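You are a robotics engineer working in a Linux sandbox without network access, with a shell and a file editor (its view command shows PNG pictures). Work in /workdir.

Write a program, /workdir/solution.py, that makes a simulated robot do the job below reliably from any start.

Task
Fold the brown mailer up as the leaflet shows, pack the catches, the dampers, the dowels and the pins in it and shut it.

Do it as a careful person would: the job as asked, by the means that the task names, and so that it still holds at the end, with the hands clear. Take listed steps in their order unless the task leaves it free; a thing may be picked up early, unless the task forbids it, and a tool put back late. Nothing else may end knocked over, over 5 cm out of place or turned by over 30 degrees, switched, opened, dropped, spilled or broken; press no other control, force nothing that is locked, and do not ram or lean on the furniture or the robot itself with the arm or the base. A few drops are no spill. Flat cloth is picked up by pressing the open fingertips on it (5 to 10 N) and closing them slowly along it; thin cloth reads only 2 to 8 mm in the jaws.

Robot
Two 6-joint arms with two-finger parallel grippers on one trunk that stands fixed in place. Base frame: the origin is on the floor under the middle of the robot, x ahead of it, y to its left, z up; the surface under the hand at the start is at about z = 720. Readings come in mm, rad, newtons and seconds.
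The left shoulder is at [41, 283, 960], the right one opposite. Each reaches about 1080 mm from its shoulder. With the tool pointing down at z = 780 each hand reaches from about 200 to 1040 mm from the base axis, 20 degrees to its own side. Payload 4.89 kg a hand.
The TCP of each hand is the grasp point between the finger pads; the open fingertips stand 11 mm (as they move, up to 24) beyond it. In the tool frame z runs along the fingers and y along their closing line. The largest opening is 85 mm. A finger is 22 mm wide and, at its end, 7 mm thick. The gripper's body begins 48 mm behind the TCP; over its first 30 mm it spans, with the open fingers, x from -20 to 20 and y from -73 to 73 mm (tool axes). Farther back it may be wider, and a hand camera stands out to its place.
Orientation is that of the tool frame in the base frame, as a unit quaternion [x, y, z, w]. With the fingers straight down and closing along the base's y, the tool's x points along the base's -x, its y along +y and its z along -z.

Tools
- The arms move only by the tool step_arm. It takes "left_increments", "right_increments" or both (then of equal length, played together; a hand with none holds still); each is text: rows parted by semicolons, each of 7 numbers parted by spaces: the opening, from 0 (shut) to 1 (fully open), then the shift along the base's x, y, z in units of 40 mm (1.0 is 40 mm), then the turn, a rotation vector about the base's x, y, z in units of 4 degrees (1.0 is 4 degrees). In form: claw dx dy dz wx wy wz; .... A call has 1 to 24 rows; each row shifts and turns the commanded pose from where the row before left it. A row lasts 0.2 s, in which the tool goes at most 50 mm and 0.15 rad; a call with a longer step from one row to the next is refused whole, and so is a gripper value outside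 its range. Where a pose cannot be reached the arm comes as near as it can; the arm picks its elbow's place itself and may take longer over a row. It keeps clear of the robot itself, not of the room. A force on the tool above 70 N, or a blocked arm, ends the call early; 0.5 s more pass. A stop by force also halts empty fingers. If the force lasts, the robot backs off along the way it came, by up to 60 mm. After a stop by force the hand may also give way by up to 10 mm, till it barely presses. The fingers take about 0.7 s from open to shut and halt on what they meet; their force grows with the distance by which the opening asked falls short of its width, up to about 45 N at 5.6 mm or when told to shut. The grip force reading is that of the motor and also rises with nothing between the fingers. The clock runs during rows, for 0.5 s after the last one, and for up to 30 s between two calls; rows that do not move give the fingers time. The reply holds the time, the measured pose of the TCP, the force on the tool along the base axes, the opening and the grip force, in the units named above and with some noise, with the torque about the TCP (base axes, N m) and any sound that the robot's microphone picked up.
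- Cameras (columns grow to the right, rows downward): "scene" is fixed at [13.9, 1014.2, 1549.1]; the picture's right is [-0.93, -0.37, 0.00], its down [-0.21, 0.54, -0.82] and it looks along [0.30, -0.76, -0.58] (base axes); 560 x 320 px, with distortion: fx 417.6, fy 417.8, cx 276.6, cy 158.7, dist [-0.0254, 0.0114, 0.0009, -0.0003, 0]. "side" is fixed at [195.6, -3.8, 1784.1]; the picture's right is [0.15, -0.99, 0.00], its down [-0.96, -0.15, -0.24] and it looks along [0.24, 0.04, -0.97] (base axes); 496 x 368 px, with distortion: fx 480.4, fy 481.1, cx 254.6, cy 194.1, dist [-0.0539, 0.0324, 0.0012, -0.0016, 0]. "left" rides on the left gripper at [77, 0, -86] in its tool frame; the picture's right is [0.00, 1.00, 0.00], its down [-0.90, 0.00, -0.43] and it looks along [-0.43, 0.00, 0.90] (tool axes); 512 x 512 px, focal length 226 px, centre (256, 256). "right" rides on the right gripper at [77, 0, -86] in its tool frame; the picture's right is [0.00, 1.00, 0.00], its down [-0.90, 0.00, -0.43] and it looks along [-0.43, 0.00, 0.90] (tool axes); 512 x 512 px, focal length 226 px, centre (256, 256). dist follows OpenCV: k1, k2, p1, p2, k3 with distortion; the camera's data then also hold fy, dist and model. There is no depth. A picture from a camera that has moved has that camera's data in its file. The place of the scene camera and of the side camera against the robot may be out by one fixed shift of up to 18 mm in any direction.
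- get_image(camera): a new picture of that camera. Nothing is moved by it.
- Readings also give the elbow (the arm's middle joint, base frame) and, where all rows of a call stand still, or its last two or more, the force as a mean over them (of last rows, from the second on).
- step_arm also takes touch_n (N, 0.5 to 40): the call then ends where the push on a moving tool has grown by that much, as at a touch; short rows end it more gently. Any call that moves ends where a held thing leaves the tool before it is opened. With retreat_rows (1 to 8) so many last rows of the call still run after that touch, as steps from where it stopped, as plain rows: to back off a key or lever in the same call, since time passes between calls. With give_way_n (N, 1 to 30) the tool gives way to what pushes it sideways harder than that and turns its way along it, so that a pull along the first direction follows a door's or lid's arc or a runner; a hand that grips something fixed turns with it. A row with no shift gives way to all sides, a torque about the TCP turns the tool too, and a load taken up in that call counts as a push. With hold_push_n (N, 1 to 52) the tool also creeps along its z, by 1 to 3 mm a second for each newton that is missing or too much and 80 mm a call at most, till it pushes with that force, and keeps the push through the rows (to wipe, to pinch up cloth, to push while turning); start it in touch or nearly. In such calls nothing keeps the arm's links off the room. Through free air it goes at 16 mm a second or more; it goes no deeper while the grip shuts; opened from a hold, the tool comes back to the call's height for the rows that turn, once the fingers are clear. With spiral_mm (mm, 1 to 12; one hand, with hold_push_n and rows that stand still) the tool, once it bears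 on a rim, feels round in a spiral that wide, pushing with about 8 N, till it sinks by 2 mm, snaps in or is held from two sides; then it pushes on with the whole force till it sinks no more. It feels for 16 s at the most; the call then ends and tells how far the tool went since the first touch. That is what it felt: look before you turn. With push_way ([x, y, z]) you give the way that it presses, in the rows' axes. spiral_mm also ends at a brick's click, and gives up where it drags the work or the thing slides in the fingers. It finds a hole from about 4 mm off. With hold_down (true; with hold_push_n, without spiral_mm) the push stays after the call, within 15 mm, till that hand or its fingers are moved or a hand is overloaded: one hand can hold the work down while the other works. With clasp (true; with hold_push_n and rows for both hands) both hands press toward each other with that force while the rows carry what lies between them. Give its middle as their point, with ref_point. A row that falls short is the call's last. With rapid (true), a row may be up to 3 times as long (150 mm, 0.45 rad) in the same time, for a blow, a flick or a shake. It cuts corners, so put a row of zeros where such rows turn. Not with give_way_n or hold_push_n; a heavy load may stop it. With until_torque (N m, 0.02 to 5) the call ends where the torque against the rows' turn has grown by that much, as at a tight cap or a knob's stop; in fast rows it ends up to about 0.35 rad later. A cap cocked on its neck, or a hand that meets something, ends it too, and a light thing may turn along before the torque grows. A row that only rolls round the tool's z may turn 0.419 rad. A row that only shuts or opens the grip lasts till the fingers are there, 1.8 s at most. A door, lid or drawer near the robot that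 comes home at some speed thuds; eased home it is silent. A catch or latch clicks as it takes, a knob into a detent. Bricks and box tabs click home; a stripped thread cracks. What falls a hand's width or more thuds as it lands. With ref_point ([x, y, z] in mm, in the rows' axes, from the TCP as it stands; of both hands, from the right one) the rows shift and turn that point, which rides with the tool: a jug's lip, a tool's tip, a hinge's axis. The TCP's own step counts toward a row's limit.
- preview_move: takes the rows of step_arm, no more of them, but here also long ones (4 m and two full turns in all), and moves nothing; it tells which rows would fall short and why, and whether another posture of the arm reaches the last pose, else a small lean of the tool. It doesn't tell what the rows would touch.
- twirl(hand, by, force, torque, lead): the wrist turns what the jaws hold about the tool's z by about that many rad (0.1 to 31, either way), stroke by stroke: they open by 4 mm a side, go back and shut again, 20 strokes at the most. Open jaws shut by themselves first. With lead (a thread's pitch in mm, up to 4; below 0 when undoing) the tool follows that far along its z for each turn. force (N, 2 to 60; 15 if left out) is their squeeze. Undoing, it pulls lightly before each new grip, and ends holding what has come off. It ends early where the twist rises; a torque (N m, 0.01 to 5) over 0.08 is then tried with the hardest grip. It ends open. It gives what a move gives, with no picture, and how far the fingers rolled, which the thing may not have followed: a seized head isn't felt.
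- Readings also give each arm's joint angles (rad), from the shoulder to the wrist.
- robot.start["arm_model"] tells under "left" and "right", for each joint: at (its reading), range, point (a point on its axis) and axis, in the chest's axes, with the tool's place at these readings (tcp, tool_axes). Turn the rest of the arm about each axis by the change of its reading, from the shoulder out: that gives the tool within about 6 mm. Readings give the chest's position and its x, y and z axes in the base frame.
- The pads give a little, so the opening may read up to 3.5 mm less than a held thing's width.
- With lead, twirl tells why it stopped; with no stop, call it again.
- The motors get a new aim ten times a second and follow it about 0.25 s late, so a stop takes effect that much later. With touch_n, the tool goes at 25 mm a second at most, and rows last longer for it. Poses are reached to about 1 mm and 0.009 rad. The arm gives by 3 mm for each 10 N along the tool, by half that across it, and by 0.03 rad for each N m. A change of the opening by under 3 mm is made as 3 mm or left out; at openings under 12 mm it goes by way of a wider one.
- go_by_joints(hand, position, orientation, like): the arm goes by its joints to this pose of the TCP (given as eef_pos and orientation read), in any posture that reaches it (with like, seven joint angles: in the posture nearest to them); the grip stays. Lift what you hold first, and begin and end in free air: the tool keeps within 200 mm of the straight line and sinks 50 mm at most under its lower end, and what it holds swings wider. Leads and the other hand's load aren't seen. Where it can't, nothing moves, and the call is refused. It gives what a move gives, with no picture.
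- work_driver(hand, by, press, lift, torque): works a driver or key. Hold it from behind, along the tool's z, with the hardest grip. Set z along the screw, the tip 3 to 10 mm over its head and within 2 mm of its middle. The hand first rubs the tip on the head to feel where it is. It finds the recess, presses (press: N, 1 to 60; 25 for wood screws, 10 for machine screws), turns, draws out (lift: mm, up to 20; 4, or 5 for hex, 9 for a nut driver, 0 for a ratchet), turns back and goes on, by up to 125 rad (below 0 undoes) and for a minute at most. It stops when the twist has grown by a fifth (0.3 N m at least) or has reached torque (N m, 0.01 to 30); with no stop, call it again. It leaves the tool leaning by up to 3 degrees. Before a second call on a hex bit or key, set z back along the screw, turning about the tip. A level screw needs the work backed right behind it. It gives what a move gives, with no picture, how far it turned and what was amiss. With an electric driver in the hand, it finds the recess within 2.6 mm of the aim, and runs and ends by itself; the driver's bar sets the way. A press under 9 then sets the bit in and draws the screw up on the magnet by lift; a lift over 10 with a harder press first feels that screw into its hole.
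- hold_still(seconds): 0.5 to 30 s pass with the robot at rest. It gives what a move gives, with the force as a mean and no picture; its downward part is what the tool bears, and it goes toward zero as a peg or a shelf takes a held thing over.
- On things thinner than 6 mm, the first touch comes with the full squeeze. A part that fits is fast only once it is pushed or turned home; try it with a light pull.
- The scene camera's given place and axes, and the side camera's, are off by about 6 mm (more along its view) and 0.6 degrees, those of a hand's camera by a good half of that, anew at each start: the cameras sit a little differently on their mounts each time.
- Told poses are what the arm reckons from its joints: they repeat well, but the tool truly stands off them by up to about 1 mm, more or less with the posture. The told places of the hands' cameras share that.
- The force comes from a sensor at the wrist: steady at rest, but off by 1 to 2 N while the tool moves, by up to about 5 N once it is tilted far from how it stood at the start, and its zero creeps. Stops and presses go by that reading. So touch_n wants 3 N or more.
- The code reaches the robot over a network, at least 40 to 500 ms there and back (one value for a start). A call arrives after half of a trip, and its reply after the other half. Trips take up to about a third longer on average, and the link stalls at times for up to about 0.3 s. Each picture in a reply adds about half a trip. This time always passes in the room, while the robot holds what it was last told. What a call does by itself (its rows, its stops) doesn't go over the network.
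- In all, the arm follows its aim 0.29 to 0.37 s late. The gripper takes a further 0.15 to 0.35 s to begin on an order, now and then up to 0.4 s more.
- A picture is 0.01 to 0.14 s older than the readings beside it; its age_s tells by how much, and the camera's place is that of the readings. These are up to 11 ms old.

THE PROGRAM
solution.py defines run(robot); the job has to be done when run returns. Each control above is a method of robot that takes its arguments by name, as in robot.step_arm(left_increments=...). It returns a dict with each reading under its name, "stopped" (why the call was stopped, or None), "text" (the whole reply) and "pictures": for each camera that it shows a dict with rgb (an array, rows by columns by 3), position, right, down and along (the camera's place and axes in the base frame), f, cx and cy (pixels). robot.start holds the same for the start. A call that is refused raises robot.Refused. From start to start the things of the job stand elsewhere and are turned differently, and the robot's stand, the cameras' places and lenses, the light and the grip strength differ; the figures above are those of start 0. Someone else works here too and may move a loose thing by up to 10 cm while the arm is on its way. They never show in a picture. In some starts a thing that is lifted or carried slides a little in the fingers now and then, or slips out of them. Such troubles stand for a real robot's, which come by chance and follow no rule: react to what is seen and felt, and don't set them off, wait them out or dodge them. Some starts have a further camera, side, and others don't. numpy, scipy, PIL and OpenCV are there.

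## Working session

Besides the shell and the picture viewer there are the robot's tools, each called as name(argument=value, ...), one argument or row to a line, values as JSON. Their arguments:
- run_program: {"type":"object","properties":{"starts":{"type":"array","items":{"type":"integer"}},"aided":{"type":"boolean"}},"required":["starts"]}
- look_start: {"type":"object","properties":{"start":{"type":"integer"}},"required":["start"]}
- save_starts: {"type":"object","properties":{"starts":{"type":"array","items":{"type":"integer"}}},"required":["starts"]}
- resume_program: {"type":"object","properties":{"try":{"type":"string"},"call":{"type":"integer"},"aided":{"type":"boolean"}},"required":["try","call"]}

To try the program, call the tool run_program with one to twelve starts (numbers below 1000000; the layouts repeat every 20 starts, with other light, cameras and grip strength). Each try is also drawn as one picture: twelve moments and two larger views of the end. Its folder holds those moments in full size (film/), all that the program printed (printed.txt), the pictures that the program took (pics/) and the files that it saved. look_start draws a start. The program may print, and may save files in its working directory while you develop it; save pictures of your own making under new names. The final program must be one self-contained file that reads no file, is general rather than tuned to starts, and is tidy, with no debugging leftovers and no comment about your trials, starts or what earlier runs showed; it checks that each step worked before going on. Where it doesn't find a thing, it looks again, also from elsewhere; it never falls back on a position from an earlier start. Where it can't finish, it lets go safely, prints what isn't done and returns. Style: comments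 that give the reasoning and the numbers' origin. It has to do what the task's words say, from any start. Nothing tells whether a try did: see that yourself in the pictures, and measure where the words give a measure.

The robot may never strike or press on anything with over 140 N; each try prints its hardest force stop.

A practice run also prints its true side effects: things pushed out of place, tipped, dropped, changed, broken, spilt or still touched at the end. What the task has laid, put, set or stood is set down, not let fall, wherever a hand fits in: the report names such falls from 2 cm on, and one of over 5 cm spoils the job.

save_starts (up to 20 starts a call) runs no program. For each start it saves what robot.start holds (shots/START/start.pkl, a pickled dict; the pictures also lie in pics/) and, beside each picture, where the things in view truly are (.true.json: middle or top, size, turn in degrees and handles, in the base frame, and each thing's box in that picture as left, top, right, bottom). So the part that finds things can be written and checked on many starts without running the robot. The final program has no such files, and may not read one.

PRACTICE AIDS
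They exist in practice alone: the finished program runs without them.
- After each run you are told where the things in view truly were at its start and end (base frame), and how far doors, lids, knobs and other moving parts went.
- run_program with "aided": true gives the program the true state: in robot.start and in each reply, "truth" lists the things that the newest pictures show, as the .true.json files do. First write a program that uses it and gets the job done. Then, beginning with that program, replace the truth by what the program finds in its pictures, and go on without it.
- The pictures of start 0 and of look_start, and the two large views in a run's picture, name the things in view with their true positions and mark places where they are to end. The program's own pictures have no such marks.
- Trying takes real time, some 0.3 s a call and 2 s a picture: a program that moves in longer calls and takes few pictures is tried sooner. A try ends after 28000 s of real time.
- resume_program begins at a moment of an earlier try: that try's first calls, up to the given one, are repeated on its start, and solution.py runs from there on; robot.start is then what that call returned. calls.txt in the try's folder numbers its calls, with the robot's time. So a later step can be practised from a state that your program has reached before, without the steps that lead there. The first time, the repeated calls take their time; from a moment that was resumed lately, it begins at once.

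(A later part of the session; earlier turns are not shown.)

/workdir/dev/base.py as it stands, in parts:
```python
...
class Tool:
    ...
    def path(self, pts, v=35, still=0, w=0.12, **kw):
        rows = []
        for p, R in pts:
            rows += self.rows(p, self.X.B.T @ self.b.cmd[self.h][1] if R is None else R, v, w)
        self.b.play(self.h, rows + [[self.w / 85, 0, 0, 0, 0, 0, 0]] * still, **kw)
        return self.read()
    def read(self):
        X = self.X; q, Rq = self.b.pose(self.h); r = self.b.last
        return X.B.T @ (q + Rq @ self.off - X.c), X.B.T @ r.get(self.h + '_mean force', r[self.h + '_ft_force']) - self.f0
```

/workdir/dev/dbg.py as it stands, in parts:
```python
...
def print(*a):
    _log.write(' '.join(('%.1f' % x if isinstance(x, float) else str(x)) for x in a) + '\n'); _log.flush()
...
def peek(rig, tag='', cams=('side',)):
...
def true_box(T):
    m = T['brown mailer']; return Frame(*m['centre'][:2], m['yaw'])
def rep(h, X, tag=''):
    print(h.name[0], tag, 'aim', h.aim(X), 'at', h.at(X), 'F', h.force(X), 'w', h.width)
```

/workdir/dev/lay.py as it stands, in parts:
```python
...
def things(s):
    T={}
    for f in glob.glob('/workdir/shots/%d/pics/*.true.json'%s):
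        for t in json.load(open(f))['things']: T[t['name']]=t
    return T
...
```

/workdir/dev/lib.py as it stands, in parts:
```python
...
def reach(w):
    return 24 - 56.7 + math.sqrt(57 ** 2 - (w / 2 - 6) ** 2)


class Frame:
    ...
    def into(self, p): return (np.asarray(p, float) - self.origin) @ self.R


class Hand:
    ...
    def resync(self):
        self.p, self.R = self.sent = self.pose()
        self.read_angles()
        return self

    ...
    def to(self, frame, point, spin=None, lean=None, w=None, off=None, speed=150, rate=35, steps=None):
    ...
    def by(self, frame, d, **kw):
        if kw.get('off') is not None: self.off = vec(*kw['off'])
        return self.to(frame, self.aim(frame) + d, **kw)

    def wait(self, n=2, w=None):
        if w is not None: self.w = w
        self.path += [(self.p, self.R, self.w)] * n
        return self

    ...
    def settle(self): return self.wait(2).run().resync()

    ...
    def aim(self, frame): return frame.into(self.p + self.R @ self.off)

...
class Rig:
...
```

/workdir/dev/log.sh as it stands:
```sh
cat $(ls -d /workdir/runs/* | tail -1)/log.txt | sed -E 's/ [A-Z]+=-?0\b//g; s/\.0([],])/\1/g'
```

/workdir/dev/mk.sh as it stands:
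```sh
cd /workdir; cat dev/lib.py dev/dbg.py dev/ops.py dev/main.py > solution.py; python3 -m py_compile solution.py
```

```bash
cd /workdir; cat dev/lib.py; cat dev/dbg.py
```

```text
import math
import re

import cv2
import numpy as np
from scipy.spatial.transform import Rotation

TABLE = 720.0


def sin(a): return math.sin(math.radians(a))
def cos(a): return math.cos(math.radians(a))
def vec(*a): return np.array(a, float)
def turn_z(a): return Rotation.from_rotvec([0, 0, math.radians(a)]).as_matrix()


def attitude(spin, lean_x, lean_y):
    upright = np.column_stack([(cos(spin), sin(spin), 0), (sin(spin), -cos(spin), 0), (0, 0, -1)])
    return Rotation.from_rotvec(np.radians([-lean_y, lean_x, 0])).as_matrix() @ upright


def reach(w):
    return 24 - 56.7 + math.sqrt(57 ** 2 - (w / 2 - 6) ** 2)


class Frame:
    def __init__(self, x, y, yaw):
        self.origin, self.yaw, self.R = vec(x, y, TABLE), yaw, turn_z(yaw)

    def out(self, p): return self.origin + np.asarray(p, float) @ self.R.T
    def into(self, p): return (np.asarray(p, float) - self.origin) @ self.R


class Hand:
    def __init__(self, rig, name):
        self.rig, self.name, self.path = rig, name, []
        self.angles = vec(180, 0, 0)
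        self.w = self.width
        self.off = vec(0, 0, 24)
        self.zero = np.zeros(3)
        self.resync()

    @property
    def width(self): return self.rig.last[self.name + '_width']

    def pose(self):
        r = self.rig.last
        return vec(*r[self.name + '_eef_pos']), Rotation.from_quat(r[self.name + '_orientation']).as_matrix()

    def resync(self):
        self.p, self.R = self.sent = self.pose()
        self.read_angles()
        return self

    def read_angles(self):
        axis = np.cross([0, 0, 1], -self.R[:, 2])
        tilt = math.atan2(np.linalg.norm(axis), -self.R[2, 2])
        axis *= tilt / max(np.linalg.norm(axis), 1e-9)
        x = Rotation.from_rotvec(-axis).apply(self.R[:, 0])
        spin = math.degrees(math.atan2(x[1], x[0]))
        spin += 360 * round((self.angles[0] - spin) / 360)
        self.angles = vec(spin, math.degrees(axis[1]), -math.degrees(axis[0]))

    def step(self, p, R, w):
        self.p, self.R = p, R
        self.path.append((p, R, w))

    def to(self, frame, point, spin=None, lean=None, w=None, off=None, speed=150, rate=35, steps=None):
        w0 = self.w
        if w is not None: self.w = w
        if off is not None: self.off = vec(*off)
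        goal = self.angles.copy()
        if spin is not None: goal[0] = (spin + frame.yaw) % 360
        if lean is not None: goal[1:] = frame.R[:2, :2] @ lean
        a, b, start = self.p + self.R @ self.off, frame.out(point), self.angles
        swing = abs(goal[0] - start[0]) + np.linalg.norm(goal[1:] - start[1:])
        n = steps or max(1, math.ceil(np.linalg.norm(b - a) / (0.2 * speed) - 1e-6), math.ceil(swing / (0.2 * rate) - 1e-6))
        for k in range(1, n + 1):
            R = attitude(*(start + (goal - start) * k / n))
            self.step(a + (b - a) * k / n - R @ self.off, R, w0 + (self.w - w0) * k / n if steps else self.w)
        self.angles = goal
        return self

    def swing(self, frame, pivot, turn, rate=20):
        pivot, turn, p, R = frame.out(pivot), frame.R @ turn, self.p, self.R
        n = max(1, math.ceil(np.linalg.norm(turn) / (0.2 * rate)))
        for k in range(1, n + 1):
            part = Rotation.from_rotvec(turn * k / n, degrees=True).as_matrix()
            self.step(pivot + part @ (p - pivot), part @ R, self.w)
        self.read_angles()
        return self

    def by(self, frame, d, **kw):
        if kw.get('off') is not None: self.off = vec(*kw['off'])
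        return self.to(frame, self.aim(frame) + d, **kw)

    def wait(self, n=2, w=None):
        if w is not None: self.w = w
        self.path += [(self.p, self.R, self.w)] * n
        return self

    def run(self, **options):
        self.rig.run(**options)
        return self

    def settle(self): return self.wait(2).run().resync()

    def rows(self, poses):
        text = []
        for p, R, w in poses:
            shift = np.round((p - self.sent[0]) / 40, 3)
            twist = np.round(Rotation.from_matrix(R @ self.sent[1].T).as_rotvec(degrees=True) / 4, 3)
            self.sent = self.sent[0] + shift * 40, Rotation.from_rotvec(twist * 4, degrees=True).as_matrix() @ self.sent[1]
            text.append(' '.join('%.3f' % v for v in (min(w / 85, 1), *shift, *twist)))
        return '; '.join(text)

    def aim(self, frame): return frame.into(self.p + self.R @ self.off)

    def at(self, frame):
        p, R = self.pose()
        return frame.into(p + R @ self.off)

    def raw_force(self):
        r = self.rig.last
        return vec(*r.get(self.name + '_mean force', r[self.name + '_ft_force']))

    def tare(self):
        self.zero = self.raw_force()
        return self

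    def force(self, frame): return (self.raw_force() - self.zero) @ frame.R


class Rig:
    def __init__(self, robot):
        self.robot, self.last = robot, robot.start
        self.left, self.right = Hand(self, 'left'), Hand(self, 'right')

    def run(self, **options):
        hands = [h for h in (self.left, self.right) if h.path]
        n = max(len(h.path) for h in hands)
        paths = {h: h.wait(n - len(h.path)).path for h in hands}
        for h in hands: h.path = []
        i = 0
        while i < n:
            self.last = self.robot.step_arm(**{h.name + '_increments': h.rows(paths[h][i:i + 24]) for h in hands}, **options)
            note(self.last)
            why = self.last['stopped']
            if why and 'left the tool' in why:
                i += int(re.search(r'in row (\d+)', self.last['text']).group(1)) - 1
                for h in hands: h.sent = h.pose()
            elif why or 'now the measured' in self.last['text']:
                for h in hands: h.resync()
                return False
            else:
                i += 24
        return True
_log = open('log.txt', 'w')
def print(*a):
    _log.write(' '.join(('%.1f' % x if isinstance(x, float) else str(x)) for x in a) + '\n'); _log.flush()
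np.set_printoptions(suppress=True, precision=1, linewidth=200)
_calls = [0]
def note(r):
    _calls[0] += 1
    odd = [l for l in r['text'].split('\n') if l and not l.startswith(('t:', 'left_', 'right_', 'chest', 'left joints', 'right joints', 'stops so'))]
    if odd: print('NOTE', _calls[0], odd)
def truth(r):
    t = r.get('truth') or []
    t = t['things'] if isinstance(t, dict) else t
    return {x['name'].replace('brown mailer ', ''): x for x in t}
SEEN = {}
def peek(rig, tag='', cams=('side',)):
    T = {}
    for c in cams:
        T.update(truth(rig.robot.get_image(camera=c))); _calls[0] += 1
    SEEN.update(T)
    s = ' '.join('%s=%.0f' % (''.join(w[0] for w in n.split()).upper(), t['now']) for n, t in sorted(T.items()) if 'now' in t and abs(t['now']) > .5)
    m = T.get('brown mailer')
    print('#%d' % _calls[0], tag, s, (m['centre'], m['yaw'], m['tilt']) if m else None)
    return T
def true_box(T):
    m = T['brown mailer']; return Frame(*m['centre'][:2], m['yaw'])
def rep(h, X, tag=''):
    print(h.name[0], tag, 'aim', h.aim(X), 'at', h.at(X), 'F', h.force(X), 'w', h.width)
```

```bash
cd /workdir; cat dev/ops.py; cat dev/main.py; cat dev/v.py
```

```text
BALL = 3.0
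TIP = (0, 0, 24 - BALL)
BOARD = 2.7


def polar(r, a): return vec(r * cos(a), r * sin(a))


def press(hand, X, x, y, spin, lean, newtons=18):
    """Hold the card down with the shut fingertips."""
    hand.to(X, (x, y, 22), spin, lean, w=0, off=TIP).wait(3).run().tare()
    hand.to(X, (x, y, 12), speed=25).to(X, (x, y, 5), speed=6).wait(2).run()
    for _ in range(5):
        f = hand.force(X)
        if abs(f[2] - newtons) < 3 and np.hypot(*f[:2]) < 2.5:
            break
        step = vec(f[0] / 6, f[1] / 6, (f[2] - newtons) / 3) if f[2] > 2 else vec(0, 0, -4)
        hand.by(X, step, speed=6).wait(2).run()
    rep(hand, X, 'press')


def front_edge(x, back, front):
    """The front wall's edge while the back wall lies flat and the two creases stand at these angles."""
    y, z = (54, BOARD / 2) + polar(108, 180 - back) + polar(55, 180 - back - front)
    return vec(x, y, z)


def lift_front(rig, X):
    H, P = rig.left, rig.right
    x, w = 25, 60
    H.to(X, (x - 10, 72, 80), -180, (-30, 0), w=0, off=TIP)
    P.to(X, (x, -117, 80), 0, (0, -4), w=w, off=(0, w / 2 + BALL, reach(w) - BALL)).run()
    press(H, X, x - 10, 72, -180, (-30, 0), 20)
    P.to(X, (x, -117, 9)).wait(3).run().tare()
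    P.to(X, (x, -117, 1.8), speed=5).wait(2).run(); rep(P, X)
    z = P.at(X)[2] - 1
    for y in np.arange(-113.5, -103, .7):
        P.to(X, (x, y, z), speed=5).wait(2).run()
        if P.force(X)[1] < -7: break
    rep(P, X); rep(H, X); last = 0
    for a in (2, 6, 12, 18, 25):
        for b in np.linspace(last, a, 7)[1:]:
            inward = y + 109 + np.interp(b, [2, 20], [0, 5])
            P.to(X, front_edge(x, b, min(.45 * b, 9)) + (0, inward * cos(1.2 * b), z - .5 - inward * sin(1.2 * b)), lean=(0, -np.interp(b, [.5, 6], [4, 34])), speed=12, rate=15)
        P.wait(2).run(); rep(P, X, a); peek(rig, '', ('right',)); last = a
    P.to(X, (x, -130, 30), speed=40).wait(2).run(); peek(rig, 'rel', ('right',)); rep(H, X)


def fold_back(rig, X, hinge_y):
    H, P = rig.left, rig.right
    x, w = 25, 50
    P.to(X, (x, -122, 14), 0, (0, -34), w=w, off=(0, w / 2, reach(w) - 12), speed=60)
    for b in np.arange(4, 55.1, 3):
        P.to(X, front_edge(x, b, 3), speed=50)
    P.to(X, front_edge(x, 55, 0), lean=(0, -35), off=(0, w / 2 - BOARD / 2, 24 - 63), speed=40)
    P.to(X, front_edge(x, 55, 0), w=14, off=(0, 7 - BOARD / 2, 24 - 63), steps=4).wait(2)
    P.to(X, front_edge(x, 55, 0), w=0, off=(0, 0, 24 - 63), steps=2).wait(4).run()
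    rep(P, X, 'pinch'); peek(rig, '', ('right',))
    H.by(X, (0, 0, 12), speed=30).by(X, (-80, 40, 40)).to(X, (-300, 0, 200), -90, (0, 0)).run()
    hinge = (0, 0, 124)
    P.to(X, (x, 54, 1), lean=(0, 0), off=hinge)
    P.to(X, (x, hinge_y, 1), speed=60).to(X, (x, hinge_y, .5), lean=(0, 45), rate=25).wait(2).run(); rep(P, X, 'over'); peek(rig, '', ('side', 'left'))
    P.to(X, (x, hinge_y, 1.5), lean=(0, 0)).wait(3, w=16).run(); peek(rig, 'rest', ('side', 'left'))


def fold_front(rig, X, hinge_y, X1):
    P = rig.right; x = 25
    P.to(X, (x, hinge_y, 109.5), off=(0, 0, 44), speed=60).wait(5, w=0)
    for b in np.arange(85, -1, -5):
        y, z = (hinge_y, BOARD / 2) + polar(108, 180 - b)
        P.to(X, (x, y, z), lean=(0, np.interp(b, [0, 50, 90], [-10, -40, 0])), speed=60)
    P.wait(2).run(); rep(P, X, 'down'); peek(rig, '', ('side', 'left'))
    P.to(X1, (x, -54, 2), 0, (0, 0), speed=60)
    P.to(X1, (x, -54, .5), lean=(0, 45), rate=25).wait(2).run(); rep(P, X1, 'over'); peek(rig, '', ('side', 'left'))
    P.to(X1, (x, -54, .5), lean=(0, 0)).wait(2).run(); rep(P, X1, 'back'); peek(rig, '', ('side', 'left'))


KNOB = (0, 0, 15)


def fold_ears(rig, X, P, s):
    for t in (-1, 1):
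        P.to(X, (s * 210, t * 90, 70), -90, (s * 40, 0), w=0, off=KNOB).settle().to(X, (s * 133, t * 88, 24))
        for a in np.arange(-10, 151, 10):
            u, v = polar(34, a) + polar(14, a - 90)
            P.to(X, (s * (95 + u), t * (54 - v), 24), speed=40)
        P.wait(2).run(); peek(rig, 'ear', ('side', P.name))
        P.to(X, (s * 72, t * 8, 30), speed=80).to(X, (s * 100, t * 8, 85), speed=100).to(X, (s * 200, t * 8, 85))
    P.wait(1).run(); peek(rig, 'ears', ('side', P.name))


def pinch_front(rig, X, H, s):
    H.to(X, (s * 35, -62, 95), -90 + 90 * s, (s * 15, 0), w=44, off=(0, 0, 24)).settle()
    H.to(X, (s * 35, -59, 22), speed=60).to(X, (s * 35, -54, 22), w=0, steps=5).wait(2).by(X, (0, 0, -.7)).wait(2).run(); rep(H, X, 'pinch')


def let_go(X, H, s):
    H.off = vec(0, 0, 24)
    H.wait(4, w=36).by(X, (s * 15, -5, 80)).to(X, (s * 260, -20, 200), -90, (0, 0)).run()


def raise_side(rig, X, H, P, s):
    P.to(X, (s * 245, 0, 50), -90, (s * 45, 0), w=0, off=KNOB).settle().to(X, (s * 235, 0, 14), speed=60)
    pivot, hinge = vec(-s * 98, 0, 0), vec(0, -54, BOARD / 2)
    H.swing(X, hinge, (10, 0, 0)).swing(X, pivot, (0, -s * 7, 0)).wait(2).run()
    P.to(X, (s * 198, 0, 16), speed=60).run()
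    H.wait(2).swing(X, pivot, (0, s * 7, 0), rate=10)
    for a in np.arange(15, 96, 5):
        x, z = (98, 1.35) + polar(92, a) + polar(11.3, a - 90)
        P.to(X, (s * x, 0, z), speed=50)
    P.wait(2).to(X, (s * 200, 0, 110), speed=80).run()
    H.swing(X, hinge, (-10, 0, 0)).run(); peek(rig, 'up', ('side', P.name))


def pinch_lid(rig, X, H, s, sag):
    hinge, x, w = vec(54, BOARD / 2), s * 50, 60
    at = lambda r, a, back=0: (x, *(hinge + polar(r, a) + polar(back, a - 90)))
    H.to(X, (s * 200, 60, 260), -90 + 90 * s, (0, 10), w=w, off=(0, 0, 24)).to(X, at(235, sag), lean=(0, 15)).settle()
    H.to(X, at(180, sag), speed=80).to(X, at(175, 75), speed=60).to(X, at(150, 75), w=30, steps=4).to(X, at(150, 75), w=0, steps=4).wait(3)
    H.swing(X, (0, *hinge), (15, 0, 0)).by(X, (0, 0, -1.5)).wait(2).run(); rep(H, X, 'lid')
    peek(rig, 'lid', ('side', 'right'))


def span(X, P, s, inner, outer, steps):
    """Put the two fingertips' pad faces at these points (given for the right side)."""
    d = vec(*outer) - inner
    w, skew = np.linalg.norm(d), math.degrees(math.atan2(-d[1], d[0]))
    lean = polar(math.degrees(math.asin(-d[2] / w)), -skew)
    return P.to(X, (inner + d / 2) * (s, 1, 1), -90 - s * skew, lean * (s, 1), w=w, off=(0, 0, reach(w)), steps=steps)


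def roll_side(rig, X, P, s, H=None):
    def show(tag): P.wait(2).run(); peek(rig, tag, ('side', P.name)); rep(P, X)
    y, jaw = (-16, vec(47, -56, -21)) if H else (-10, vec(56, 0, -16))
    w = np.linalg.norm(jaw)
    inner = vec(228, y, 110)
    P.to(X, (inner + jaw / 2) * (s, 1, 1), -90 - s * (50 if H else 0), w=w, off=(0, 0, reach(w)))
    span(X, P, s, inner, inner + jaw, 12).settle()
    inner = vec(228, y, 40); span(X, P, s, inner, inner + jaw, 4)
    for a in np.arange(30, 91, 4):
        x, z = (98, 1.35) + polar(114, a) + (np.interp(a, [30, 90], [14, 19]), np.interp(a, [30, 90], [-18, -26]))
        inner = vec(x, y, z); span(X, P, s, inner, inner + jaw, 3 if a == 30 else 1)
    for a in np.arange(95, 171, 5):
        x, z = (95, 56.6) + polar(np.interp(a, [90, 170], [33, 37]), a) + polar(np.interp(a, [90, 135, 170], [19, 13, 5]), a - 90)
        inner = vec(x, y, z); span(X, P, s, inner, inner + jaw, 1)
    show('over')
    if H:
        span(X, P, s, inner, (94, -58, 45), 6).wait(2).run()
        H.swing(X, (0, 54, 1.35), (6, 0, 0)); show('corner')
        span(X, P, s, (60, -17, 42), (94, -58, 40), 6); show('deeper')
        for skew, along, z in ((50, -5, 32), (40, 1, 30), (30, 7, 30), (15, 13, 30), (0, 19, 30)):
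            out, side = polar(1, -skew), polar(1, 90 - skew)
            outer = vec(99.35, -55) + along * side - (.5 + max(0, along - 11) * sin(skew) / cos(skew)) * out
            inner = outer - out * (outer[0] + 11 * sin(skew) - 74) / cos(skew)
            span(X, P, s, (*inner, z), (*outer, z), 4)
        show('square'); y = -36
    else:
        span(X, P, s, inner, (99, y, 49), 5).wait(2); show('side')
        span(X, P, s, (64, y, 42), (99, y, 40), 6); show('deeper')
        span(X, P, s, (74, y, 30), (99, y, 30), 4)
    span(X, P, s, (65, y, 12), (100, y, 12), 5)
    span(X, P, s, (65, y, 6), (100, y, 6), 3); show('low')
    span(X, P, s, (80, y, 6), (99.5, y, 6), 6); show('half')
    span(X, P, s, (91.5, y, 6), (98, y, 6), 6); show('clamp')
    P.wait(3, w=0); show('hard')


def press_top(rig, X, P, s):
    def show(tag): P.wait(2).run(); peek(rig, tag, ('side', P.name)); rep(P, X)
    P.off = vec(0, 0, 24)
    P.wait(4, w=14); show('loose')
    P.wait(2, w=24).settle().by(X, (0, 0, 66)).to(X, (s * 94, -10, 72), w=0, lean=(0, -8)).wait(3).settle().tare().to(X, (s * 94, -10, 61), speed=20)
    P.to(X, (s * 94, -10, 51), speed=5); show('top')
    P.by(X, (0, 0, 40), speed=60); show('free')
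def run(robot):
    rig = Rig(robot); L, R = rig.left, rig.right
    X = Frame(439, 18, -89)
    L.angles[0] = 90; R.angles[0] = 180; L.resync(); R.resync(); R.off = vec(0, 0, 24); R.w = 0; L.w = 0
    L.wait(4, w=40).settle().by(X, (0, 0, 75)).to(X, (-120, -62, 230), lean=(-15, 0)).run(); peek(rig, 'lid free', ('side', 'left'))
    pinch_front(rig, X, L, -1); peek(rig, 'fw', ('side', 'left'))
    press_top(rig, X, R, 1)
    let_go(X, L, -1); pinch_front(rig, X, R, 1); peek(rig, 'fw', ('side', 'left'))
    roll_side(rig, X, L, -1)
    press_top(rig, X, L, -1)
    let_go(X, R, 1); L.to(X, (-260, -20, 200), -90, (0, 0)).run(); peek(rig, 'end', ('side', 'left', 'scene'))
import cv2,sys,glob,numpy as np
# v.py run file[:x0,y0,x1,y1] ... -> /tmp/v.png, each tile 400 high
d=sorted(glob.glob('/workdir/runs/%s*'%sys.argv[1]))[-1]; T=[]
import os; H=int(os.environ.get('H',400)); N=int(os.environ.get('N',3))
for a in sys.argv[2:]:
    n,_,c=a.partition(':'); im=cv2.imread(sorted(glob.glob(d+'/pics/%s*.png'%n))[0])
    if c: x0,y0,x1,y1=map(int,c.split(',')); im=im[y0:y1,x0:x1]
    T.append(cv2.resize(im,(int(im.shape[1]*H/im.shape[0]),H),interpolation=cv2.INTER_CUBIC))
rows=[np.hstack(T[i:i+N]) for i in range(0,len(T),N)]; W=max(r.shape[1] for r in rows)
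cv2.imwrite('/tmp/v.png',np.vstack([np.pad(r,((0,0),(0,W-r.shape[1]),(0,0))) for r in rows]))
```

View /workdir/start0/pics/000_scene.png

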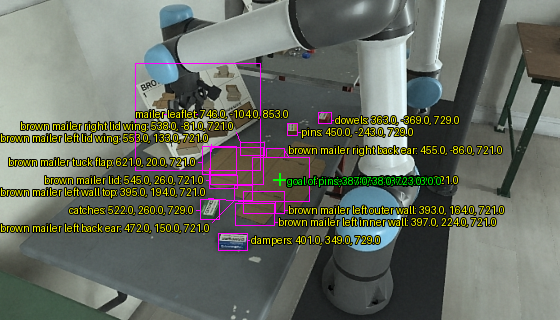

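```bash
cd /workdir; ls runs | tail -5; ls runs/038_start15/pics | tail -8; tail -8 runs/038_start15/calls.txt | cut -c1-200; python3 dev/v.py 038 $(ls runs/038_start15/pics | grep png | tail -3 | sed 's/.png//'); cat dev/geo.py; cat dev/ortho.py; cat dev/lay.py
```

```text
034_start15
035_start15
036_start15
037_start15
038_start15
222_left.json
222_left.png
226_side.json
226_side.png
227_left.json
227_left.png
228_scene.json
228_scene.png
178 363.0 s step_arm
179 363.2 s get_image
180 363.6 s get_image
181 369.7 s step_arm
182 372.0 s step_arm
183 372.2 s get_image
184 372.5 s get_image
185 372.9 s get_image
# offline clearance checker
import numpy as np, cv2
from scipy.spatial import cKDTree
from lib import *
def rot(axis,a,piv):
    R=Rotation.from_rotvec(np.radians(a)*np.array(axis,float)).as_matrix(); M=np.eye(4); M[:3,:3]=R; M[:3,3]=np.array(piv)-R@np.array(piv); return M
def panels(**a):
    g=lambda k:a.get(k,a.get(k[1:],0)); z=1.35; P={}
    rect=lambda x0,x1,y0,y1:[(x0,y0),(x1,y0),(x1,y1),(x0,y1)]
    FW=rot((-1,0,0),a.get('FW',0),(0,-54,z)); BW=rot((1,0,0),a.get('BW',0),(0,54,z)); L=BW@rot((1,0,0),a.get('L',0),(0,109,z))
    P['base']=(np.eye(4),rect(-98,98,-54,54)); P['FW']=(FW,rect(-95,95,-109,-54)); P['BW']=(BW,rect(-95,95,54,109)); P['L']=(L,rect(-87,87,109,213.6))
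    P['TF']=(L@rot((1,0,0),a.get('TF',0),(0,213.6,z)),[(-82,213.6),(82,213.6),(82,242),(76,256),(62,262),(-62,262),(-76,256),(-82,242)])
    for s,n in((1,'R'),(-1,'L')):
        h=lambda k,x:rot((0,-s,0),g(n+k),(s*x,0,z)); m=lambda p,t=1:[(s*x,t*y) for x,y in p]
        ear=[(95,57),(143,57),(143,92),(120,106),(95,107)]
        P[n+'FE']=(FW@h('FE',95),m(ear,-1)); P[n+'BE']=(BW@h('BE',95),m(ear))
        O=h('OW',98); T=O@h('WT',153.3); I=T@h('IW',160)
        P[n+'OW']=(O,m(rect(98,153.3,-55,55))); P[n+'WT']=(T,m(rect(153.3,160,-52,52))); P[n+'IW']=(I,m([(160,-51),(212,-48),(212,48),(160,51)]))
        P[n+'LW']=(L@h('LW',87),m([(87,112),(105,120),(120,140),(127,170),(127,206),(87,206)]))
    out={}
    for k,(M,poly) in P.items():
        poly=np.array(poly,'f4'); pts=[np.linspace(p,q,int(np.linalg.norm(q-p)/2)+2) for p,q in zip(poly,np.roll(poly,-1,0))]
        G=np.stack(np.meshgrid(np.arange(*np.sort([poly[:,0].min(),poly[:,0].max()]),3),np.arange(poly[:,1].min(),poly[:,1].max(),3)),-1).reshape(-1,2)
        pts.append(np.array([q for q in G if cv2.pointPolygonTest(poly,(float(q[0]),float(q[1])),False)>0]).reshape(-1,2))
        q=np.vstack(pts); out[k]=(np.c_[q,np.full(len(q),z)]@M[:3,:3].T+M[:3,3])
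    return out
def gripper(w):
    t=reach(w); parts={'finger':[], 'body':[], 'cam':[]}
    def ring(hx,y0,y1,z,x0=None):
        c=np.array([(-hx if x0 is None else x0,y0),(hx,y0),(hx,y1),(-hx if x0 is None else x0,y1)])
        q=np.vstack([np.linspace(p,r,int(np.linalg.norm(r-p)/3)+2) for p,r in zip(c,np.roll(c,-1,0))]); return np.c_[q,np.full(len(q),z)]
    for s in (1,-1):
        for k in np.arange(0,38.1,2): parts['finger'].append(ring(11,w/2,w/2+np.interp(k,[0,7],[6.5,13]),t-k)*[1,s,1])
        for z in np.arange(t-39,-48,-2.):
            parts['body'].append(ring(14,np.interp(-z,[38-t,48],[w/2,min(w/2,15)]),np.interp(-z,[38-t,46-t,64],[w/2+13,w/2+29,max(60,w/2+22)]),z)*[1,s,1])
    for z in np.arange(-48,-100,-2.):
        hy=np.interp(-z,[46-t,64,78,96],[w/2+29,max(60,w/2+22),60,38]); parts['body'].append(ring(19,-hy,hy,z))
    for z in np.arange(-86,-121,-3.): parts['body'].append(ring(-19,-20,20,z,-55))
    a=np.radians(np.arange(0,360,6))
    for z in np.arange(-100,-290,-3.): r=38 if z>-180 else 50; parts['body'].append(np.c_[r*np.cos(a),r*np.sin(a),a*0+z])
    for z in np.arange(-84,-117,-3.): parts['cam'].append(ring(97,-15,15,z,38 if z<-100 else 65))
    return {k:np.vstack(v) for k,v in parts.items()}
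def place(p,spin,lean,w=0,off=None):
    R=attitude(spin,*lean); off=vec(0,0,reach(w)) if off is None else vec(*off)
    return {k:(v-off)@R.T+p for k,v in gripper(w).items()}
def clear(G,P,lim=25):
    out=[]
    for g,pts in G.items():
        tr=cKDTree(pts)
        for k,q in P.items():
            d=tr.query(q,distance_upper_bound=lim)[0].min()-(1.35 if k not in G else 0)
            if d<lim-2: out.append('%s-%s %.0f'%(g,k,d))
        if g!='finger' and pts[:,2].min()<lim: out.append('%s-table %.0f'%(g,pts[:,2].min()))
    return out
import cv2,json,glob,numpy as np,sys
def load(f):
    d=json.load(open(f.replace('.png','.json'))); d={k:(np.array(v) if isinstance(v,list) else v) for k,v in d.items()}
    d['rgb']=cv2.imread(f)[:,:,::-1].copy(); return d
def project(c,P):
    d=P-c['position']; z=d@c['along']; x=d@c['right']/z; y=d@c['down']/z
    if 'dist' in c:
        k1,k2,p1,p2,k3=c['dist']; r=x*x+y*y; g=1+k1*r+k2*r*r+k3*r**3
        x,y=x*g+2*p1*x*y+p2*(r+2*x*x), y*g+p1*(r+2*y*y)+2*p2*x*y
    return np.stack([c['f']*x+c['cx'],c.get('fy',c['f'])*y+c['cy']],-1),z
def ortho(c,o,a,x0,x1,y0,y1,s,z=723):
    X,Y=np.meshgrid(np.arange(x0,x1,1/s),np.arange(y1,y0,-1/s))
    P=np.stack([o[0]+np.cos(a)*X-np.sin(a)*Y,o[1]+np.sin(a)*X+np.cos(a)*Y,X*0+z],-1)
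    uv,zz=project(c,P); uv[zz<1]=-5
    return cv2.remap(c['rgb'],(uv[...,0]-.5).astype('f4'),(uv[...,1]-.5).astype('f4'),cv2.INTER_CUBIC)
def grid(im,x0,x1,y0,y1,s,step=20):
    for x in range(int(np.ceil(x0/step))*step,int(x1),step):
        cv2.line(im,(int((x-x0)*s),0),(int((x-x0)*s),8),(255,255,0),1); cv2.putText(im,str(x),(int((x-x0)*s)-10,22),0,.35,(255,255,0),1)
        for y in range(int(np.ceil(y0/step))*step,int(y1),step): cv2.circle(im,(int((x-x0)*s),int((y1-y)*s)),1,(0,255,255),-1)
    for y in range(int(np.ceil(y0/step))*step,int(y1),step):
        cv2.putText(im,str(y),(2,int((y1-y)*s)+4),0,.35,(255,255,0),1)
    return im
import json,glob,numpy as np,pickle
def things(s):
    T={}
    for f in glob.glob('/workdir/shots/%d/pics/*.true.json'%s):
        for t in json.load(open(f))['things']: T[t['name']]=t
    return T
if __name__=='__main__':
  for s in range(20):
    T=things(s); m=T['brown mailer']; l=T.get('mailer leaflet')
    print(s,m['centre'][:2],m['yaw'],m['foot_top_z'],'|',l and (l['centre'],l['size'],l['yaw'],l['tilt']),'|',[T[k]['centre'][:2] if k in T else None for k in('catches','dampers','dowels','pins')])
```

View /tmp/v.png

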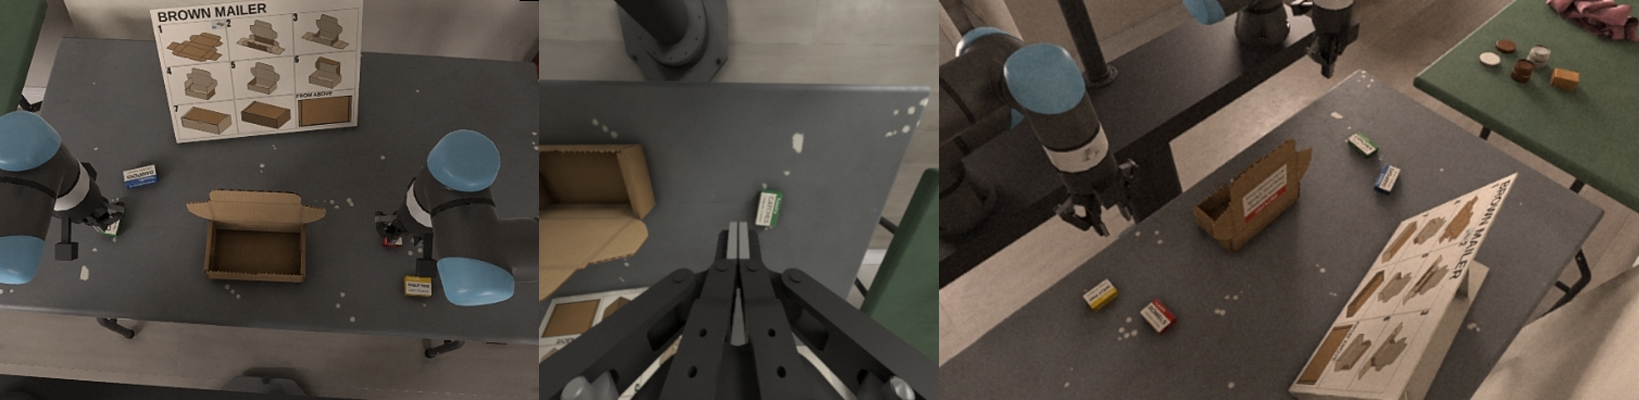

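```bash
cd /workdir
python3 - <<'E'
import sys; sys.path.insert(0,'dev')
from lay import *
T=things(15)
for k,v in T.items():
    if any(s in k for s in ('lid','flap','inside','pins','goal')) or k=='brown mailer': print(v)
import itertools
for s in range(20):
    T=things(s); n=[k for k in('catches','dampers','dowels','pins') if k in T]
    m=T['brown mailer']
    print(s, m['centre'][:2], m['yaw'], [(T[k]['centre'][:2],T[k]['yaw']) for k in n], round(min(np.hypot(*(np.array(T[a]['centre'][:2])-T[b]['centre'][:2])) for a,b in itertools.combinations(n,2))))
E
```

```text
{'name': 'brown mailer', 'centre': [435.0, 15.0, 721.0], 'size': [196.0, 108.0, 3.0], 'yaw': -97.0, 'tilt': 0, 'foot_top_z': [720.0, 723.0], 'box': [0, 0, 59, 43]}
{'name': 'brown mailer inside', 'top': [439.0, 14.0, 723.0], 'size': [152.0, 81.0], 'yaw': -97.0}
{'name': 'pins', 'centre': [390.0, -317.0, 729.0], 'size': [52.0, 36.0, 18.0], 'yaw': -91.0, 'tilt': 0, 'foot_top_z': [720.0, 738.0]}
{'name': 'brown mailer right lid wing', 'centre': [583.0, -111.0, 721.0], 'handles': [[592.0, -130.0, 721.0]], 'moves': 'turns', 'axis': [-0.99, 0.12, 0.0], 'pivot': [583.0, -91.0, 721.0], 'now': 0.0, 'shut_open': [90.0, 0.0]}
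{'name': 'brown mailer tuck flap', 'centre': [671.0, -14.0, 721.0], 'handles': [[687.0, -16.0, 721.0]], 'moves': 'turns', 'axis': [-0.12, -0.99, 0.0], 'pivot': [647.0, -11.0, 721.0], 'now': -0.0, 'shut_open': [90.0, 0.0], 'box': [0, 166, 78, 204]}
{'name': 'brown mailer lid', 'centre': [595.0, -5.0, 721.0], 'moves': 'turns', 'axis': [-0.12, -0.99, 0.0], 'pivot': [543.0, 1.0, 721.0], 'now': -0.0, 'shut_open': [90.0, 0.0], 'box': [0, 85, 78, 175]}
{'name': 'brown mailer left lid wing', 'centre': [609.0, 101.0, 721.0], 'handles': [[622.0, 118.0, 721.0]], 'moves': 'turns', 'axis': [0.99, -0.12, 0.0], 'pivot': [604.0, 82.0, 721.0], 'now': 0.0, 'shut_open': [90.0, 0.0], 'box': [60, 96, 106, 170]}
0 [383.0, 38.0] -94.0 [([522.0, 260.0], -78.0), ([401.0, 349.0], 17.0), ([363.0, -369.0], 93.0), ([450.0, -243.0], 109.0)] 150
1 [507.0, -3.0] -88.0 [([620.0, 397.0], 134.0), ([739.0, 194.0], -147.0), ([759.0, -211.0], 106.0), ([666.0, -372.0], 55.0)] 186
2 [589.0, 59.0] 138.0 [([547.0, 315.0], 77.0), ([689.0, 275.0], -37.0), ([547.0, -398.0], -127.0), ([628.0, -331.0], -77.0)] 105
3 [453.0, -140.0] -45.0 [([408.0, 297.0], -27.0), ([530.0, 266.0], 44.0), ([493.0, -481.0], -1.0), ([392.0, -318.0], -58.0)] 126
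4 [511.0, -73.0] -80.0 [([450.0, 235.0], 142.0), ([744.0, 174.0], -170.0), ([652.0, -251.0], 2.0), ([537.0, -405.0], 90.0)] 192
5 [654.0, 48.0] 173.0 [([514.0, 342.0], 33.0), ([523.0, 247.0], -124.0), ([588.0, -363.0], -138.0), ([814.0, -279.0], 78.0)] 95
6 [492.0, 56.0] -60.0 [([671.0, 322.0], -42.0), ([468.0, 431.0], -145.0), ([718.0, -94.0], 144.0), ([520.0, -360.0], -132.0)] 230
7 [662.0, 110.0] 97.0 [([530.0, 300.0], -40.0), ([633.0, 408.0], 88.0), ([827.0, -225.0], 100.0), ([627.0, -274.0], 107.0)] 149
8 [680.0, -158.0] 100.0 [([574.0, 116.0], 12.0), ([647.0, 196.0], 145.0), ([718.0, -478.0], -124.0), ([462.0, -318.0], -169.0)] 108
9 [385.0, -43.0] -94.0 [([558.0, 136.0], 49.0), ([386.0, 232.0], -114.0), ([386.0, -354.0], -52.0), ([409.0, -479.0], -21.0)] 127
10 [555.0, 110.0] -120.0 [([816.0, 227.0], 131.0), ([476.0, 379.0], 97.0), ([687.0, -183.0], 16.0), ([575.0, -169.0], 33.0)] 113
11 [598.0, 119.0] -126.0 [([508.0, 366.0], -99.0), ([618.0, 402.0], -135.0), ([493.0, -136.0], 93.0), ([561.0, -262.0], 94.0)] 116
12 [611.0, -15.0] -150.0 [([594.0, 239.0], -106.0), ([602.0, 359.0], 73.0), ([710.0, -419.0], -111.0), ([501.0, -247.0], 111.0)] 120
13 [580.0, 91.0] -87.0 [([541.0, 448.0], 121.0), ([685.0, 297.0], 63.0), ([486.0, -141.0], 131.0), ([677.0, -207.0], 136.0)] 202
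14 [490.0, 51.0] 32.0 [([653.0, 255.0], -97.0), ([553.0, 400.0], 102.0), ([391.0, -332.0], -75.0), ([543.0, -248.0], -6.0)] 174
15 [435.0, 15.0] -97.0 [([494.0, 334.0], -6.0), ([599.0, 290.0], 107.0), ([502.0, -266.0], 2.0), ([390.0, -317.0], -91.0)] 114
16 [559.0, 11.0] -37.0 [([546.0, 341.0], -102.0), ([450.0, 293.0], 59.0), ([597.0, -386.0], 50.0), ([458.0, -285.0], 98.0)] 107
17 [491.0, -11.0] -71.0 [([522.0, 333.0], -180.0), ([439.0, 423.0], -17.0), ([385.0, -286.0], 106.0), ([616.0, -252.0], 153.0)] 122
18 [569.0, -86.0] -62.0 [([635.0, 340.0], -1.0), ([503.0, 265.0], -18.0), ([680.0, -351.0], -172.0), ([519.0, -343.0], 161.0)] 152
19 [472.0, -94.0] 20.0 [([391.0, 368.0], -116.0), ([525.0, 344.0], -27.0), ([534.0, -358.0], 105.0), ([357.0, -382.0], 144.0)] 136
```

```bash
cd /workdir; cat >> dev/ops.py <<'E'


CARTONS = {'catches': (66, 38, (-35, -18)), 'dampers': (70, 36, (-33, 24)), 'dowels': (56, 38, (40, -18)), 'pins': (52, 36, (42, 24))}


def take(hand, x, y, yaw, length):
    C = Frame(x, y, 180 + yaw % 180)
    hand.to(C, (0, 0, 110), -90, (0, -15), w=85, off=(0, 0, reach(length)), speed=250, rate=40).settle()
    hand.to(C, (0, 0, 25)).to(C, (0, 0, 8), speed=40).wait(2).wait(4, w=length - 4).run()
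    print('grip', hand.width, hand.rig.last[hand.name + '_grasp_force'])
    hand.to(C, (0, 0, 90), speed=100)


def put(hand, X, x, y, length):
    hand.to(X, (x, y - 15, 90), -90, (0, -15)).to(X, (x, y, 60), speed=60).to(X, (x, y, 19.5), speed=40).wait(2).run(); rep(hand, X, 'put')
    hand.wait(4, w=length + 4).settle().by(X, (0, -20, 80))
E
cat > dev/main.py <<'E'
def run(robot):
    rig = Rig(robot); L, R = rig.left, rig.right
    X = Frame(438, 18, -89)
    L.angles[0] = 180; R.angles[0] = 180; L.resync(); R.resync()
    at = dict(catches=(494,334,-6), dampers=(599,290,107), dowels=(502,-266,2), pins=(390,-317,-91))
    for n, (length, _, (x, y)) in CARTONS.items():
        h = L if x < 0 else R
        take(h, *at[n], length); put(h, X, x, y, length)
        h.to(X, (260 * np.sign(x), -20, 200), -90, (0, 0), speed=250).run()
        T = peek(rig, n, ('side',)); X = true_box(T); print(X.into(T[n]['centre']), T[n]['yaw'] - X.yaw, T[n]['tilt'])
E
sh dev/mk.sh
```

```text
(no output)
```

resume_program(
  try="038_start15",
  call=185,
  aided=true,
)

```text
start 15: the program ran to its end; ended at 450 s after 28 calls; force stops 0; side effects: wr catches on the floor; wr pins was dropped, not set down; pins was let fall 7 cm into its place; picture: runs/039_start15/film.png
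truly, at the start (base frame, mm): brown mailer middle [435.0, 15.0, 721.0], turned -97.0 degrees; catches middle [494.0, 334.0, 729.0], turned -6.0 degrees; brown mailer inside top [439.0, 14.0, 723.0], turned -97.0 degrees; dampers middle [599.0, 290.0, 729.0], turned 107.0 degrees; dowels middle [502.0, -266.0, 729.0], turned 2.0 degrees; pins middle [390.0, -317.0, 729.0], turned -91.0 degrees; brown mailer right lid wing middle [583.0, -111.0, 721.0], turned to 0.0 degrees (shut 90.0, open 0.0); brown mailer right back ear middle [500.0, -113.0, 721.0], turned to 0.0 degrees (shut 90.0, open 0.0); brown mailer tuck flap middle [671.0, -14.0, 721.0], turned to -0.0 degrees (shut 90.0, open 0.0); mailer leaflet middle [822.0, 32.0, 853.0], turned -80.0 degrees; brown mailer lid middle [595.0, -5.0, 721.0], turned to -0.0 degrees (shut 90.0, open 0.0); brown mailer right inner wall middle [412.0, -171.0, 721.0], turned to 0.0 degrees (shut 90.0, open 0.0); brown mailer left lid wing middle [609.0, 101.0, 721.0], turned to 0.0 degrees (shut 90.0, open 0.0); brown mailer right wall top middle [416.0, -141.0, 721.0], turned to 0.0 degrees (shut 90.0, open 0.0); brown mailer back wall middle [516.0, 5.0, 721.0], turned to -0.0 degrees (shut 90.0, open 0.0); brown mailer right outer wall middle [420.0, -111.0, 721.0], turned to -0.0 degrees (shut 90.0, open 0.0)
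truly, at the end (base frame, mm): brown mailer middle [126.0, -120.0, 102.0], turned -107.0 degrees; catches middle [520.0, -360.0, 9.0], turned -156.0 degrees; dampers middle [465.0, 44.0, 729.0], turned 87.0 degrees; dowels middle [348.0, -113.0, 729.0], turned 96.0 degrees; pins middle [352.0, -295.0, 729.0], turned -93.0 degrees
truly, parts that move: brown mailer right lid wing turns from 90 (shut) to 0 (open) degrees: 0 at the start, -0.9 to 0 on the way, -0.8 at the end; brown mailer right back ear turns from 90 (shut) to 0 (open) degrees: 0 at the start, 0 to 0 on the way, 0 at the end; brown mailer tuck flap turns from 90 (shut) to 0 (open) degrees: -0 at the start, -0.4 to 0.1 on the way, 0.1 at the end; brown mailer lid turns from 90 (shut) to 0 (open) degrees: -0 at the start, -0 to 5 on the way, 1.4 at the end; brown mailer right inner wall turns from 90 (shut) to 0 (open) degrees: 0 at the start, 0 to 110.2 on the way, 92.1 at the end; brown mailer left lid wing turns from 90 (shut) to 0 (open) degrees: 0 at the start, -0.3 to 1.4 on the way, 1.4 at the end; brown mailer right wall top turns from 90 (shut) to 0 (open) degrees: 0 at the start, 0 to 88.2 on the way, 87.2 at the end; brown mailer back wall turns from 90 (shut) to 0 (open) degrees: -0 at the start, -0 to 91.5 on the way, 90.8 at the end
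```

```bash
cd /workdir; sh dev/log.sh; ls runs/039*/pics | grep png | tail -4
```

```text
grip 66.1 20.6
l put aim [-35.  -18.   19.5] at [-34.4 -16.7  19.3] F [ 0.3 -1.2  0.5] w 66.1
#7 catches LFE=90 LIW=94 LOW=90 LWT=85 RFE=90 RIW=92 RLW=-1 ROW=90 RWT=87 ([440, 16, 721], -90, 0)
[-36. -19.  12.] 1.0 0
grip 69.9 20.4
l put aim [-33.   24.   19.5] at [-28.   25.6  40.9] F [ 1.3  0.2 50.1] w 69.9
#14 dampers BW=91 FW=90 LLW=1 L=1 RFE=90 RIW=92 RLW=-1 ROW=90 RWT=87 ([363, -71, 721], -85, 0)
[-105.7  111.6    9. ] 172.0 0
grip 55.7 6.5
NOTE 17 ['heard: thud, thud, thud']
r put aim [ 40.  -18.   19.5] at [ 40.7 -18.1  19.4] F [-0.2 -0.3  0.7] w 55.7
#21 dowels  ([126, -120, 102], -107, 91)
[-71.6 210.3   9. ] 203.0 0
grip 51.9 21.2
NOTE 24 ["right hand out of reach, approached as far as the arm can: row 7 (row 7: the arm would meet the robot's body; short by 13.0 mm and 0.017 rad)"]
NOTE 25 ["right hand out of reach, approached as far as the arm can: row 1 (row 1: the arm would meet the robot's body; short by 6.0 mm and 0.0 rad)"]
r put aim [42.  24.  19.5] at [100.9 267.9  89.6] F [-0.  -0.3 -0.2] w 51.9
NOTE 26 ['heard: thud']
NOTE 27 ["right hand out of reach, approached as far as the arm can: row 5 (row 5: the arm would meet the robot's body; short by 25.0 mm and 0.035 rad)"]
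#28 pins  ([126, -120, 102], -107, 91)
[101.3 267.3   9. ] 14.0 0
237_side.png
244_side.png
252_side.png
260_side.png
```

```bash
cd /workdir; python3 - <<'E'
s=open('dev/ops.py').read()
s=s.replace("""    hand.to(X, (x, y - 15, 90), -90, (0, -15)).to""","""    u, v, _ = hand.aim(X)
    if v > -20:
        u = math.copysign(max(abs(u), 240), u)
        hand.to(X, (u, v, 90)).to(X, (u, -30, 90), -90, (0, -15))
    hand.to(X, (x, -20, 90), -90, (0, -15)).to(X, (x, y - 8, 85)).to""")
open('dev/ops.py','w').write(s)
E
sh dev/mk.sh
```

```text
(no output)
```

resume_program(
  try="038_start15",
  call=185,
  aided=true,
)

```text
start 15: the program ran to its end; ended at 457 s after 28 calls; force stops 0; side effects: none; picture: runs/040_start15/film.png
truly, at the start (base frame, mm): brown mailer middle [435.0, 15.0, 721.0], turned -97.0 degrees; catches middle [494.0, 334.0, 729.0], turned -6.0 degrees; brown mailer inside top [439.0, 14.0, 723.0], turned -97.0 degrees; dampers middle [599.0, 290.0, 729.0], turned 107.0 degrees; dowels middle [502.0, -266.0, 729.0], turned 2.0 degrees; pins middle [390.0, -317.0, 729.0], turned -91.0 degrees; brown mailer right lid wing middle [583.0, -111.0, 721.0], turned to 0.0 degrees (shut 90.0, open 0.0); brown mailer right back ear middle [500.0, -113.0, 721.0], turned to 0.0 degrees (shut 90.0, open 0.0); brown mailer tuck flap middle [671.0, -14.0, 721.0], turned to -0.0 degrees (shut 90.0, open 0.0); mailer leaflet middle [822.0, 32.0, 853.0], turned -80.0 degrees; brown mailer lid middle [595.0, -5.0, 721.0], turned to -0.0 degrees (shut 90.0, open 0.0); brown mailer right inner wall middle [412.0, -171.0, 721.0], turned to 0.0 degrees (shut 90.0, open 0.0); brown mailer left lid wing middle [609.0, 101.0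, 721.0], turned to 0.0 degrees (shut 90.0, open 0.0); brown mailer right wall top middle [416.0, -141.0, 721.0], turned to 0.0 degrees (shut 90.0, open 0.0); brown mailer back wall middle [516.0, 5.0, 721.0], turned to -0.0 degrees (shut 90.0, open 0.0); brown mailer right outer wall middle [420.0, -111.0, 721.0], turned to -0.0 degrees (shut 90.0, open 0.0)
truly, at the end (base frame, mm): brown mailer middle [438.0, 18.0, 721.0], turned -89.0 degrees; catches middle [420.0, 52.0, 732.0], turned -89.0 degrees; brown mailer inside top [442.0, 18.0, 723.0], turned -89.0 degrees; dampers middle [462.0, 51.0, 732.0], turned 91.0 degrees; dowels middle [419.0, -22.0, 732.0], turned 91.0 degrees; pins middle [390.0, -317.0, 729.0], turned -91.0 degrees; brown mailer left lid wing middle [491.0, 126.0, 830.0], turned to 0.1 degrees (shut 90.0, open 0.0); brown mailer right lid wing middle [495.0, -88.0, 830.0], turned to -0.9 degrees (shut 90.0, open 0.0); brown mailer left wall top middle [436.0, 114.0, 777.0], turned to 84.9 degrees (shut 90.0, open 0.0); brown mailer right wall top middle [440.0, -77.0, 777.0], turned to 87.2 degrees (shut 90.0, open 0.0); brown mailer left outer wall middle [436.0, 117.0, 749.0], turned to 89.5 degrees (shut 90.0, open 0.0); brown mailer left inner wall middle [436.0, 110.0, 750.0], turned to 94.3 degrees (shut 90.0, open 0.0); brown mailer right outer wall middle [440.0, -80.0, 749.0], turned to 89.5 degrees (shut 90.0, open 0.0); brown mailer right inner wall middle [440.0, -73.0, 750.0], turned to 92.0 degrees (shut 90.0, open 0.0); brown mailer tuck flap middle [494.0, 19.0, 905.0], turned to -0.4 degrees (shut 90.0, open 0.0); brown mailer lid middle [493.0, 19.0, 829.0], turned to 0.5 degrees (shut 90.0, open 0.0)
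truly, parts that move: brown mailer right lid wing turns from 90 (shut) to 0 (open) degrees: 0 at the start, -0.9 to 0 on the way, -0.9 at the end; brown mailer right back ear turns from 90 (shut) to 0 (open) degrees: 0 at the start, 0 to 0 on the way, 0 at the end; brown mailer tuck flap turns from 90 (shut) to 0 (open) degrees: -0 at the start, -0.4 to -0 on the way, -0.4 at the end; brown mailer lid turns from 90 (shut) to 0 (open) degrees: -0 at the start, -0 to 0.5 on the way, 0.5 at the end; brown mailer right inner wall turns from 90 (shut) to 0 (open) degrees: 0 at the start, 0 to 92 on the way, 92 at the end; brown mailer left lid wing turns from 90 (shut) to 0 (open) degrees: 0 at the start, 0 to 0.1 on the way, 0.1 at the end; brown mailer right wall top turns from 90 (shut) to 0 (open) degrees: 0 at the start, 0 to 87.2 on the way, 87.2 at the end; brown mailer back wall turns from 90 (shut) to 0 (open) degrees: -0 at the start, -0 to 89.3 on the way, 89.3 at the end
```

```bash
cd /workdir; sh dev/log.sh; ls runs/040*/pics | grep png | tail -4; python3 dev/v.py 040 $(ls runs/040*/pics | grep png | tail -1 | sed 's/.png//'):150,140,340,290
```

```text
grip 66.1 20.6
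l put aim [-35.  -18.   19.5] at [-34.7 -18.   19.6] F [-0.2 -0.4 -0.2] w 66.1
#7 catches LIW=94 LOW=90 LWT=85 RIW=92 RLW=-1 ROW=90 RWT=87 ([438, 18, 721], -89, 0)
[-34.3 -17.4  12. ] 0.0 0
grip 69.9 20.3
l put aim [-33.   24.   19.5] at [-32.8  24.4  19.4] F [-0.  -0.9  0.2] w 69.9
#14 dampers LIW=94 LOW=90 LWT=85 RIW=92 RLW=-1 ROW=90 RWT=87 ([438, 18, 721], -89, 0)
[-32.6  24.6  12. ] 180.0 0
grip 55.7 6.7
r put aim [ 40.  -18.   19.5] at [ 39.4 -19.5  19.3] F [ 0.1 -0.4  0.9] w 55.7
#21 dowels LIW=94 LOW=90 LWT=85 RIW=92 RLW=-1 ROW=90 RWT=87 ([438, 18, 721], -89, 0)
[ 39.7 -19.7  12. ] 180.0 0
NOTE 23 ["right hand out of reach, approached as far as the arm can: row 3 (row 3: the arm would meet the robot's body; short by 8.0 mm and 0.0 rad)"]
grip 85.3 0.1
r put aim [42.  24.  19.5] at [42.  23.5 44.2] F [-0.2 -0.2  0.8] w 48.4
#28 pins LIW=94 LOW=90 LWT=85 RIW=92 RLW=-1 ROW=90 RWT=87 ([438, 18, 721], -89, 0)
[334.1 -53.8   9. ] -2.0 0
238_side.png
246_side.png
254_side.png
261_side.png
```

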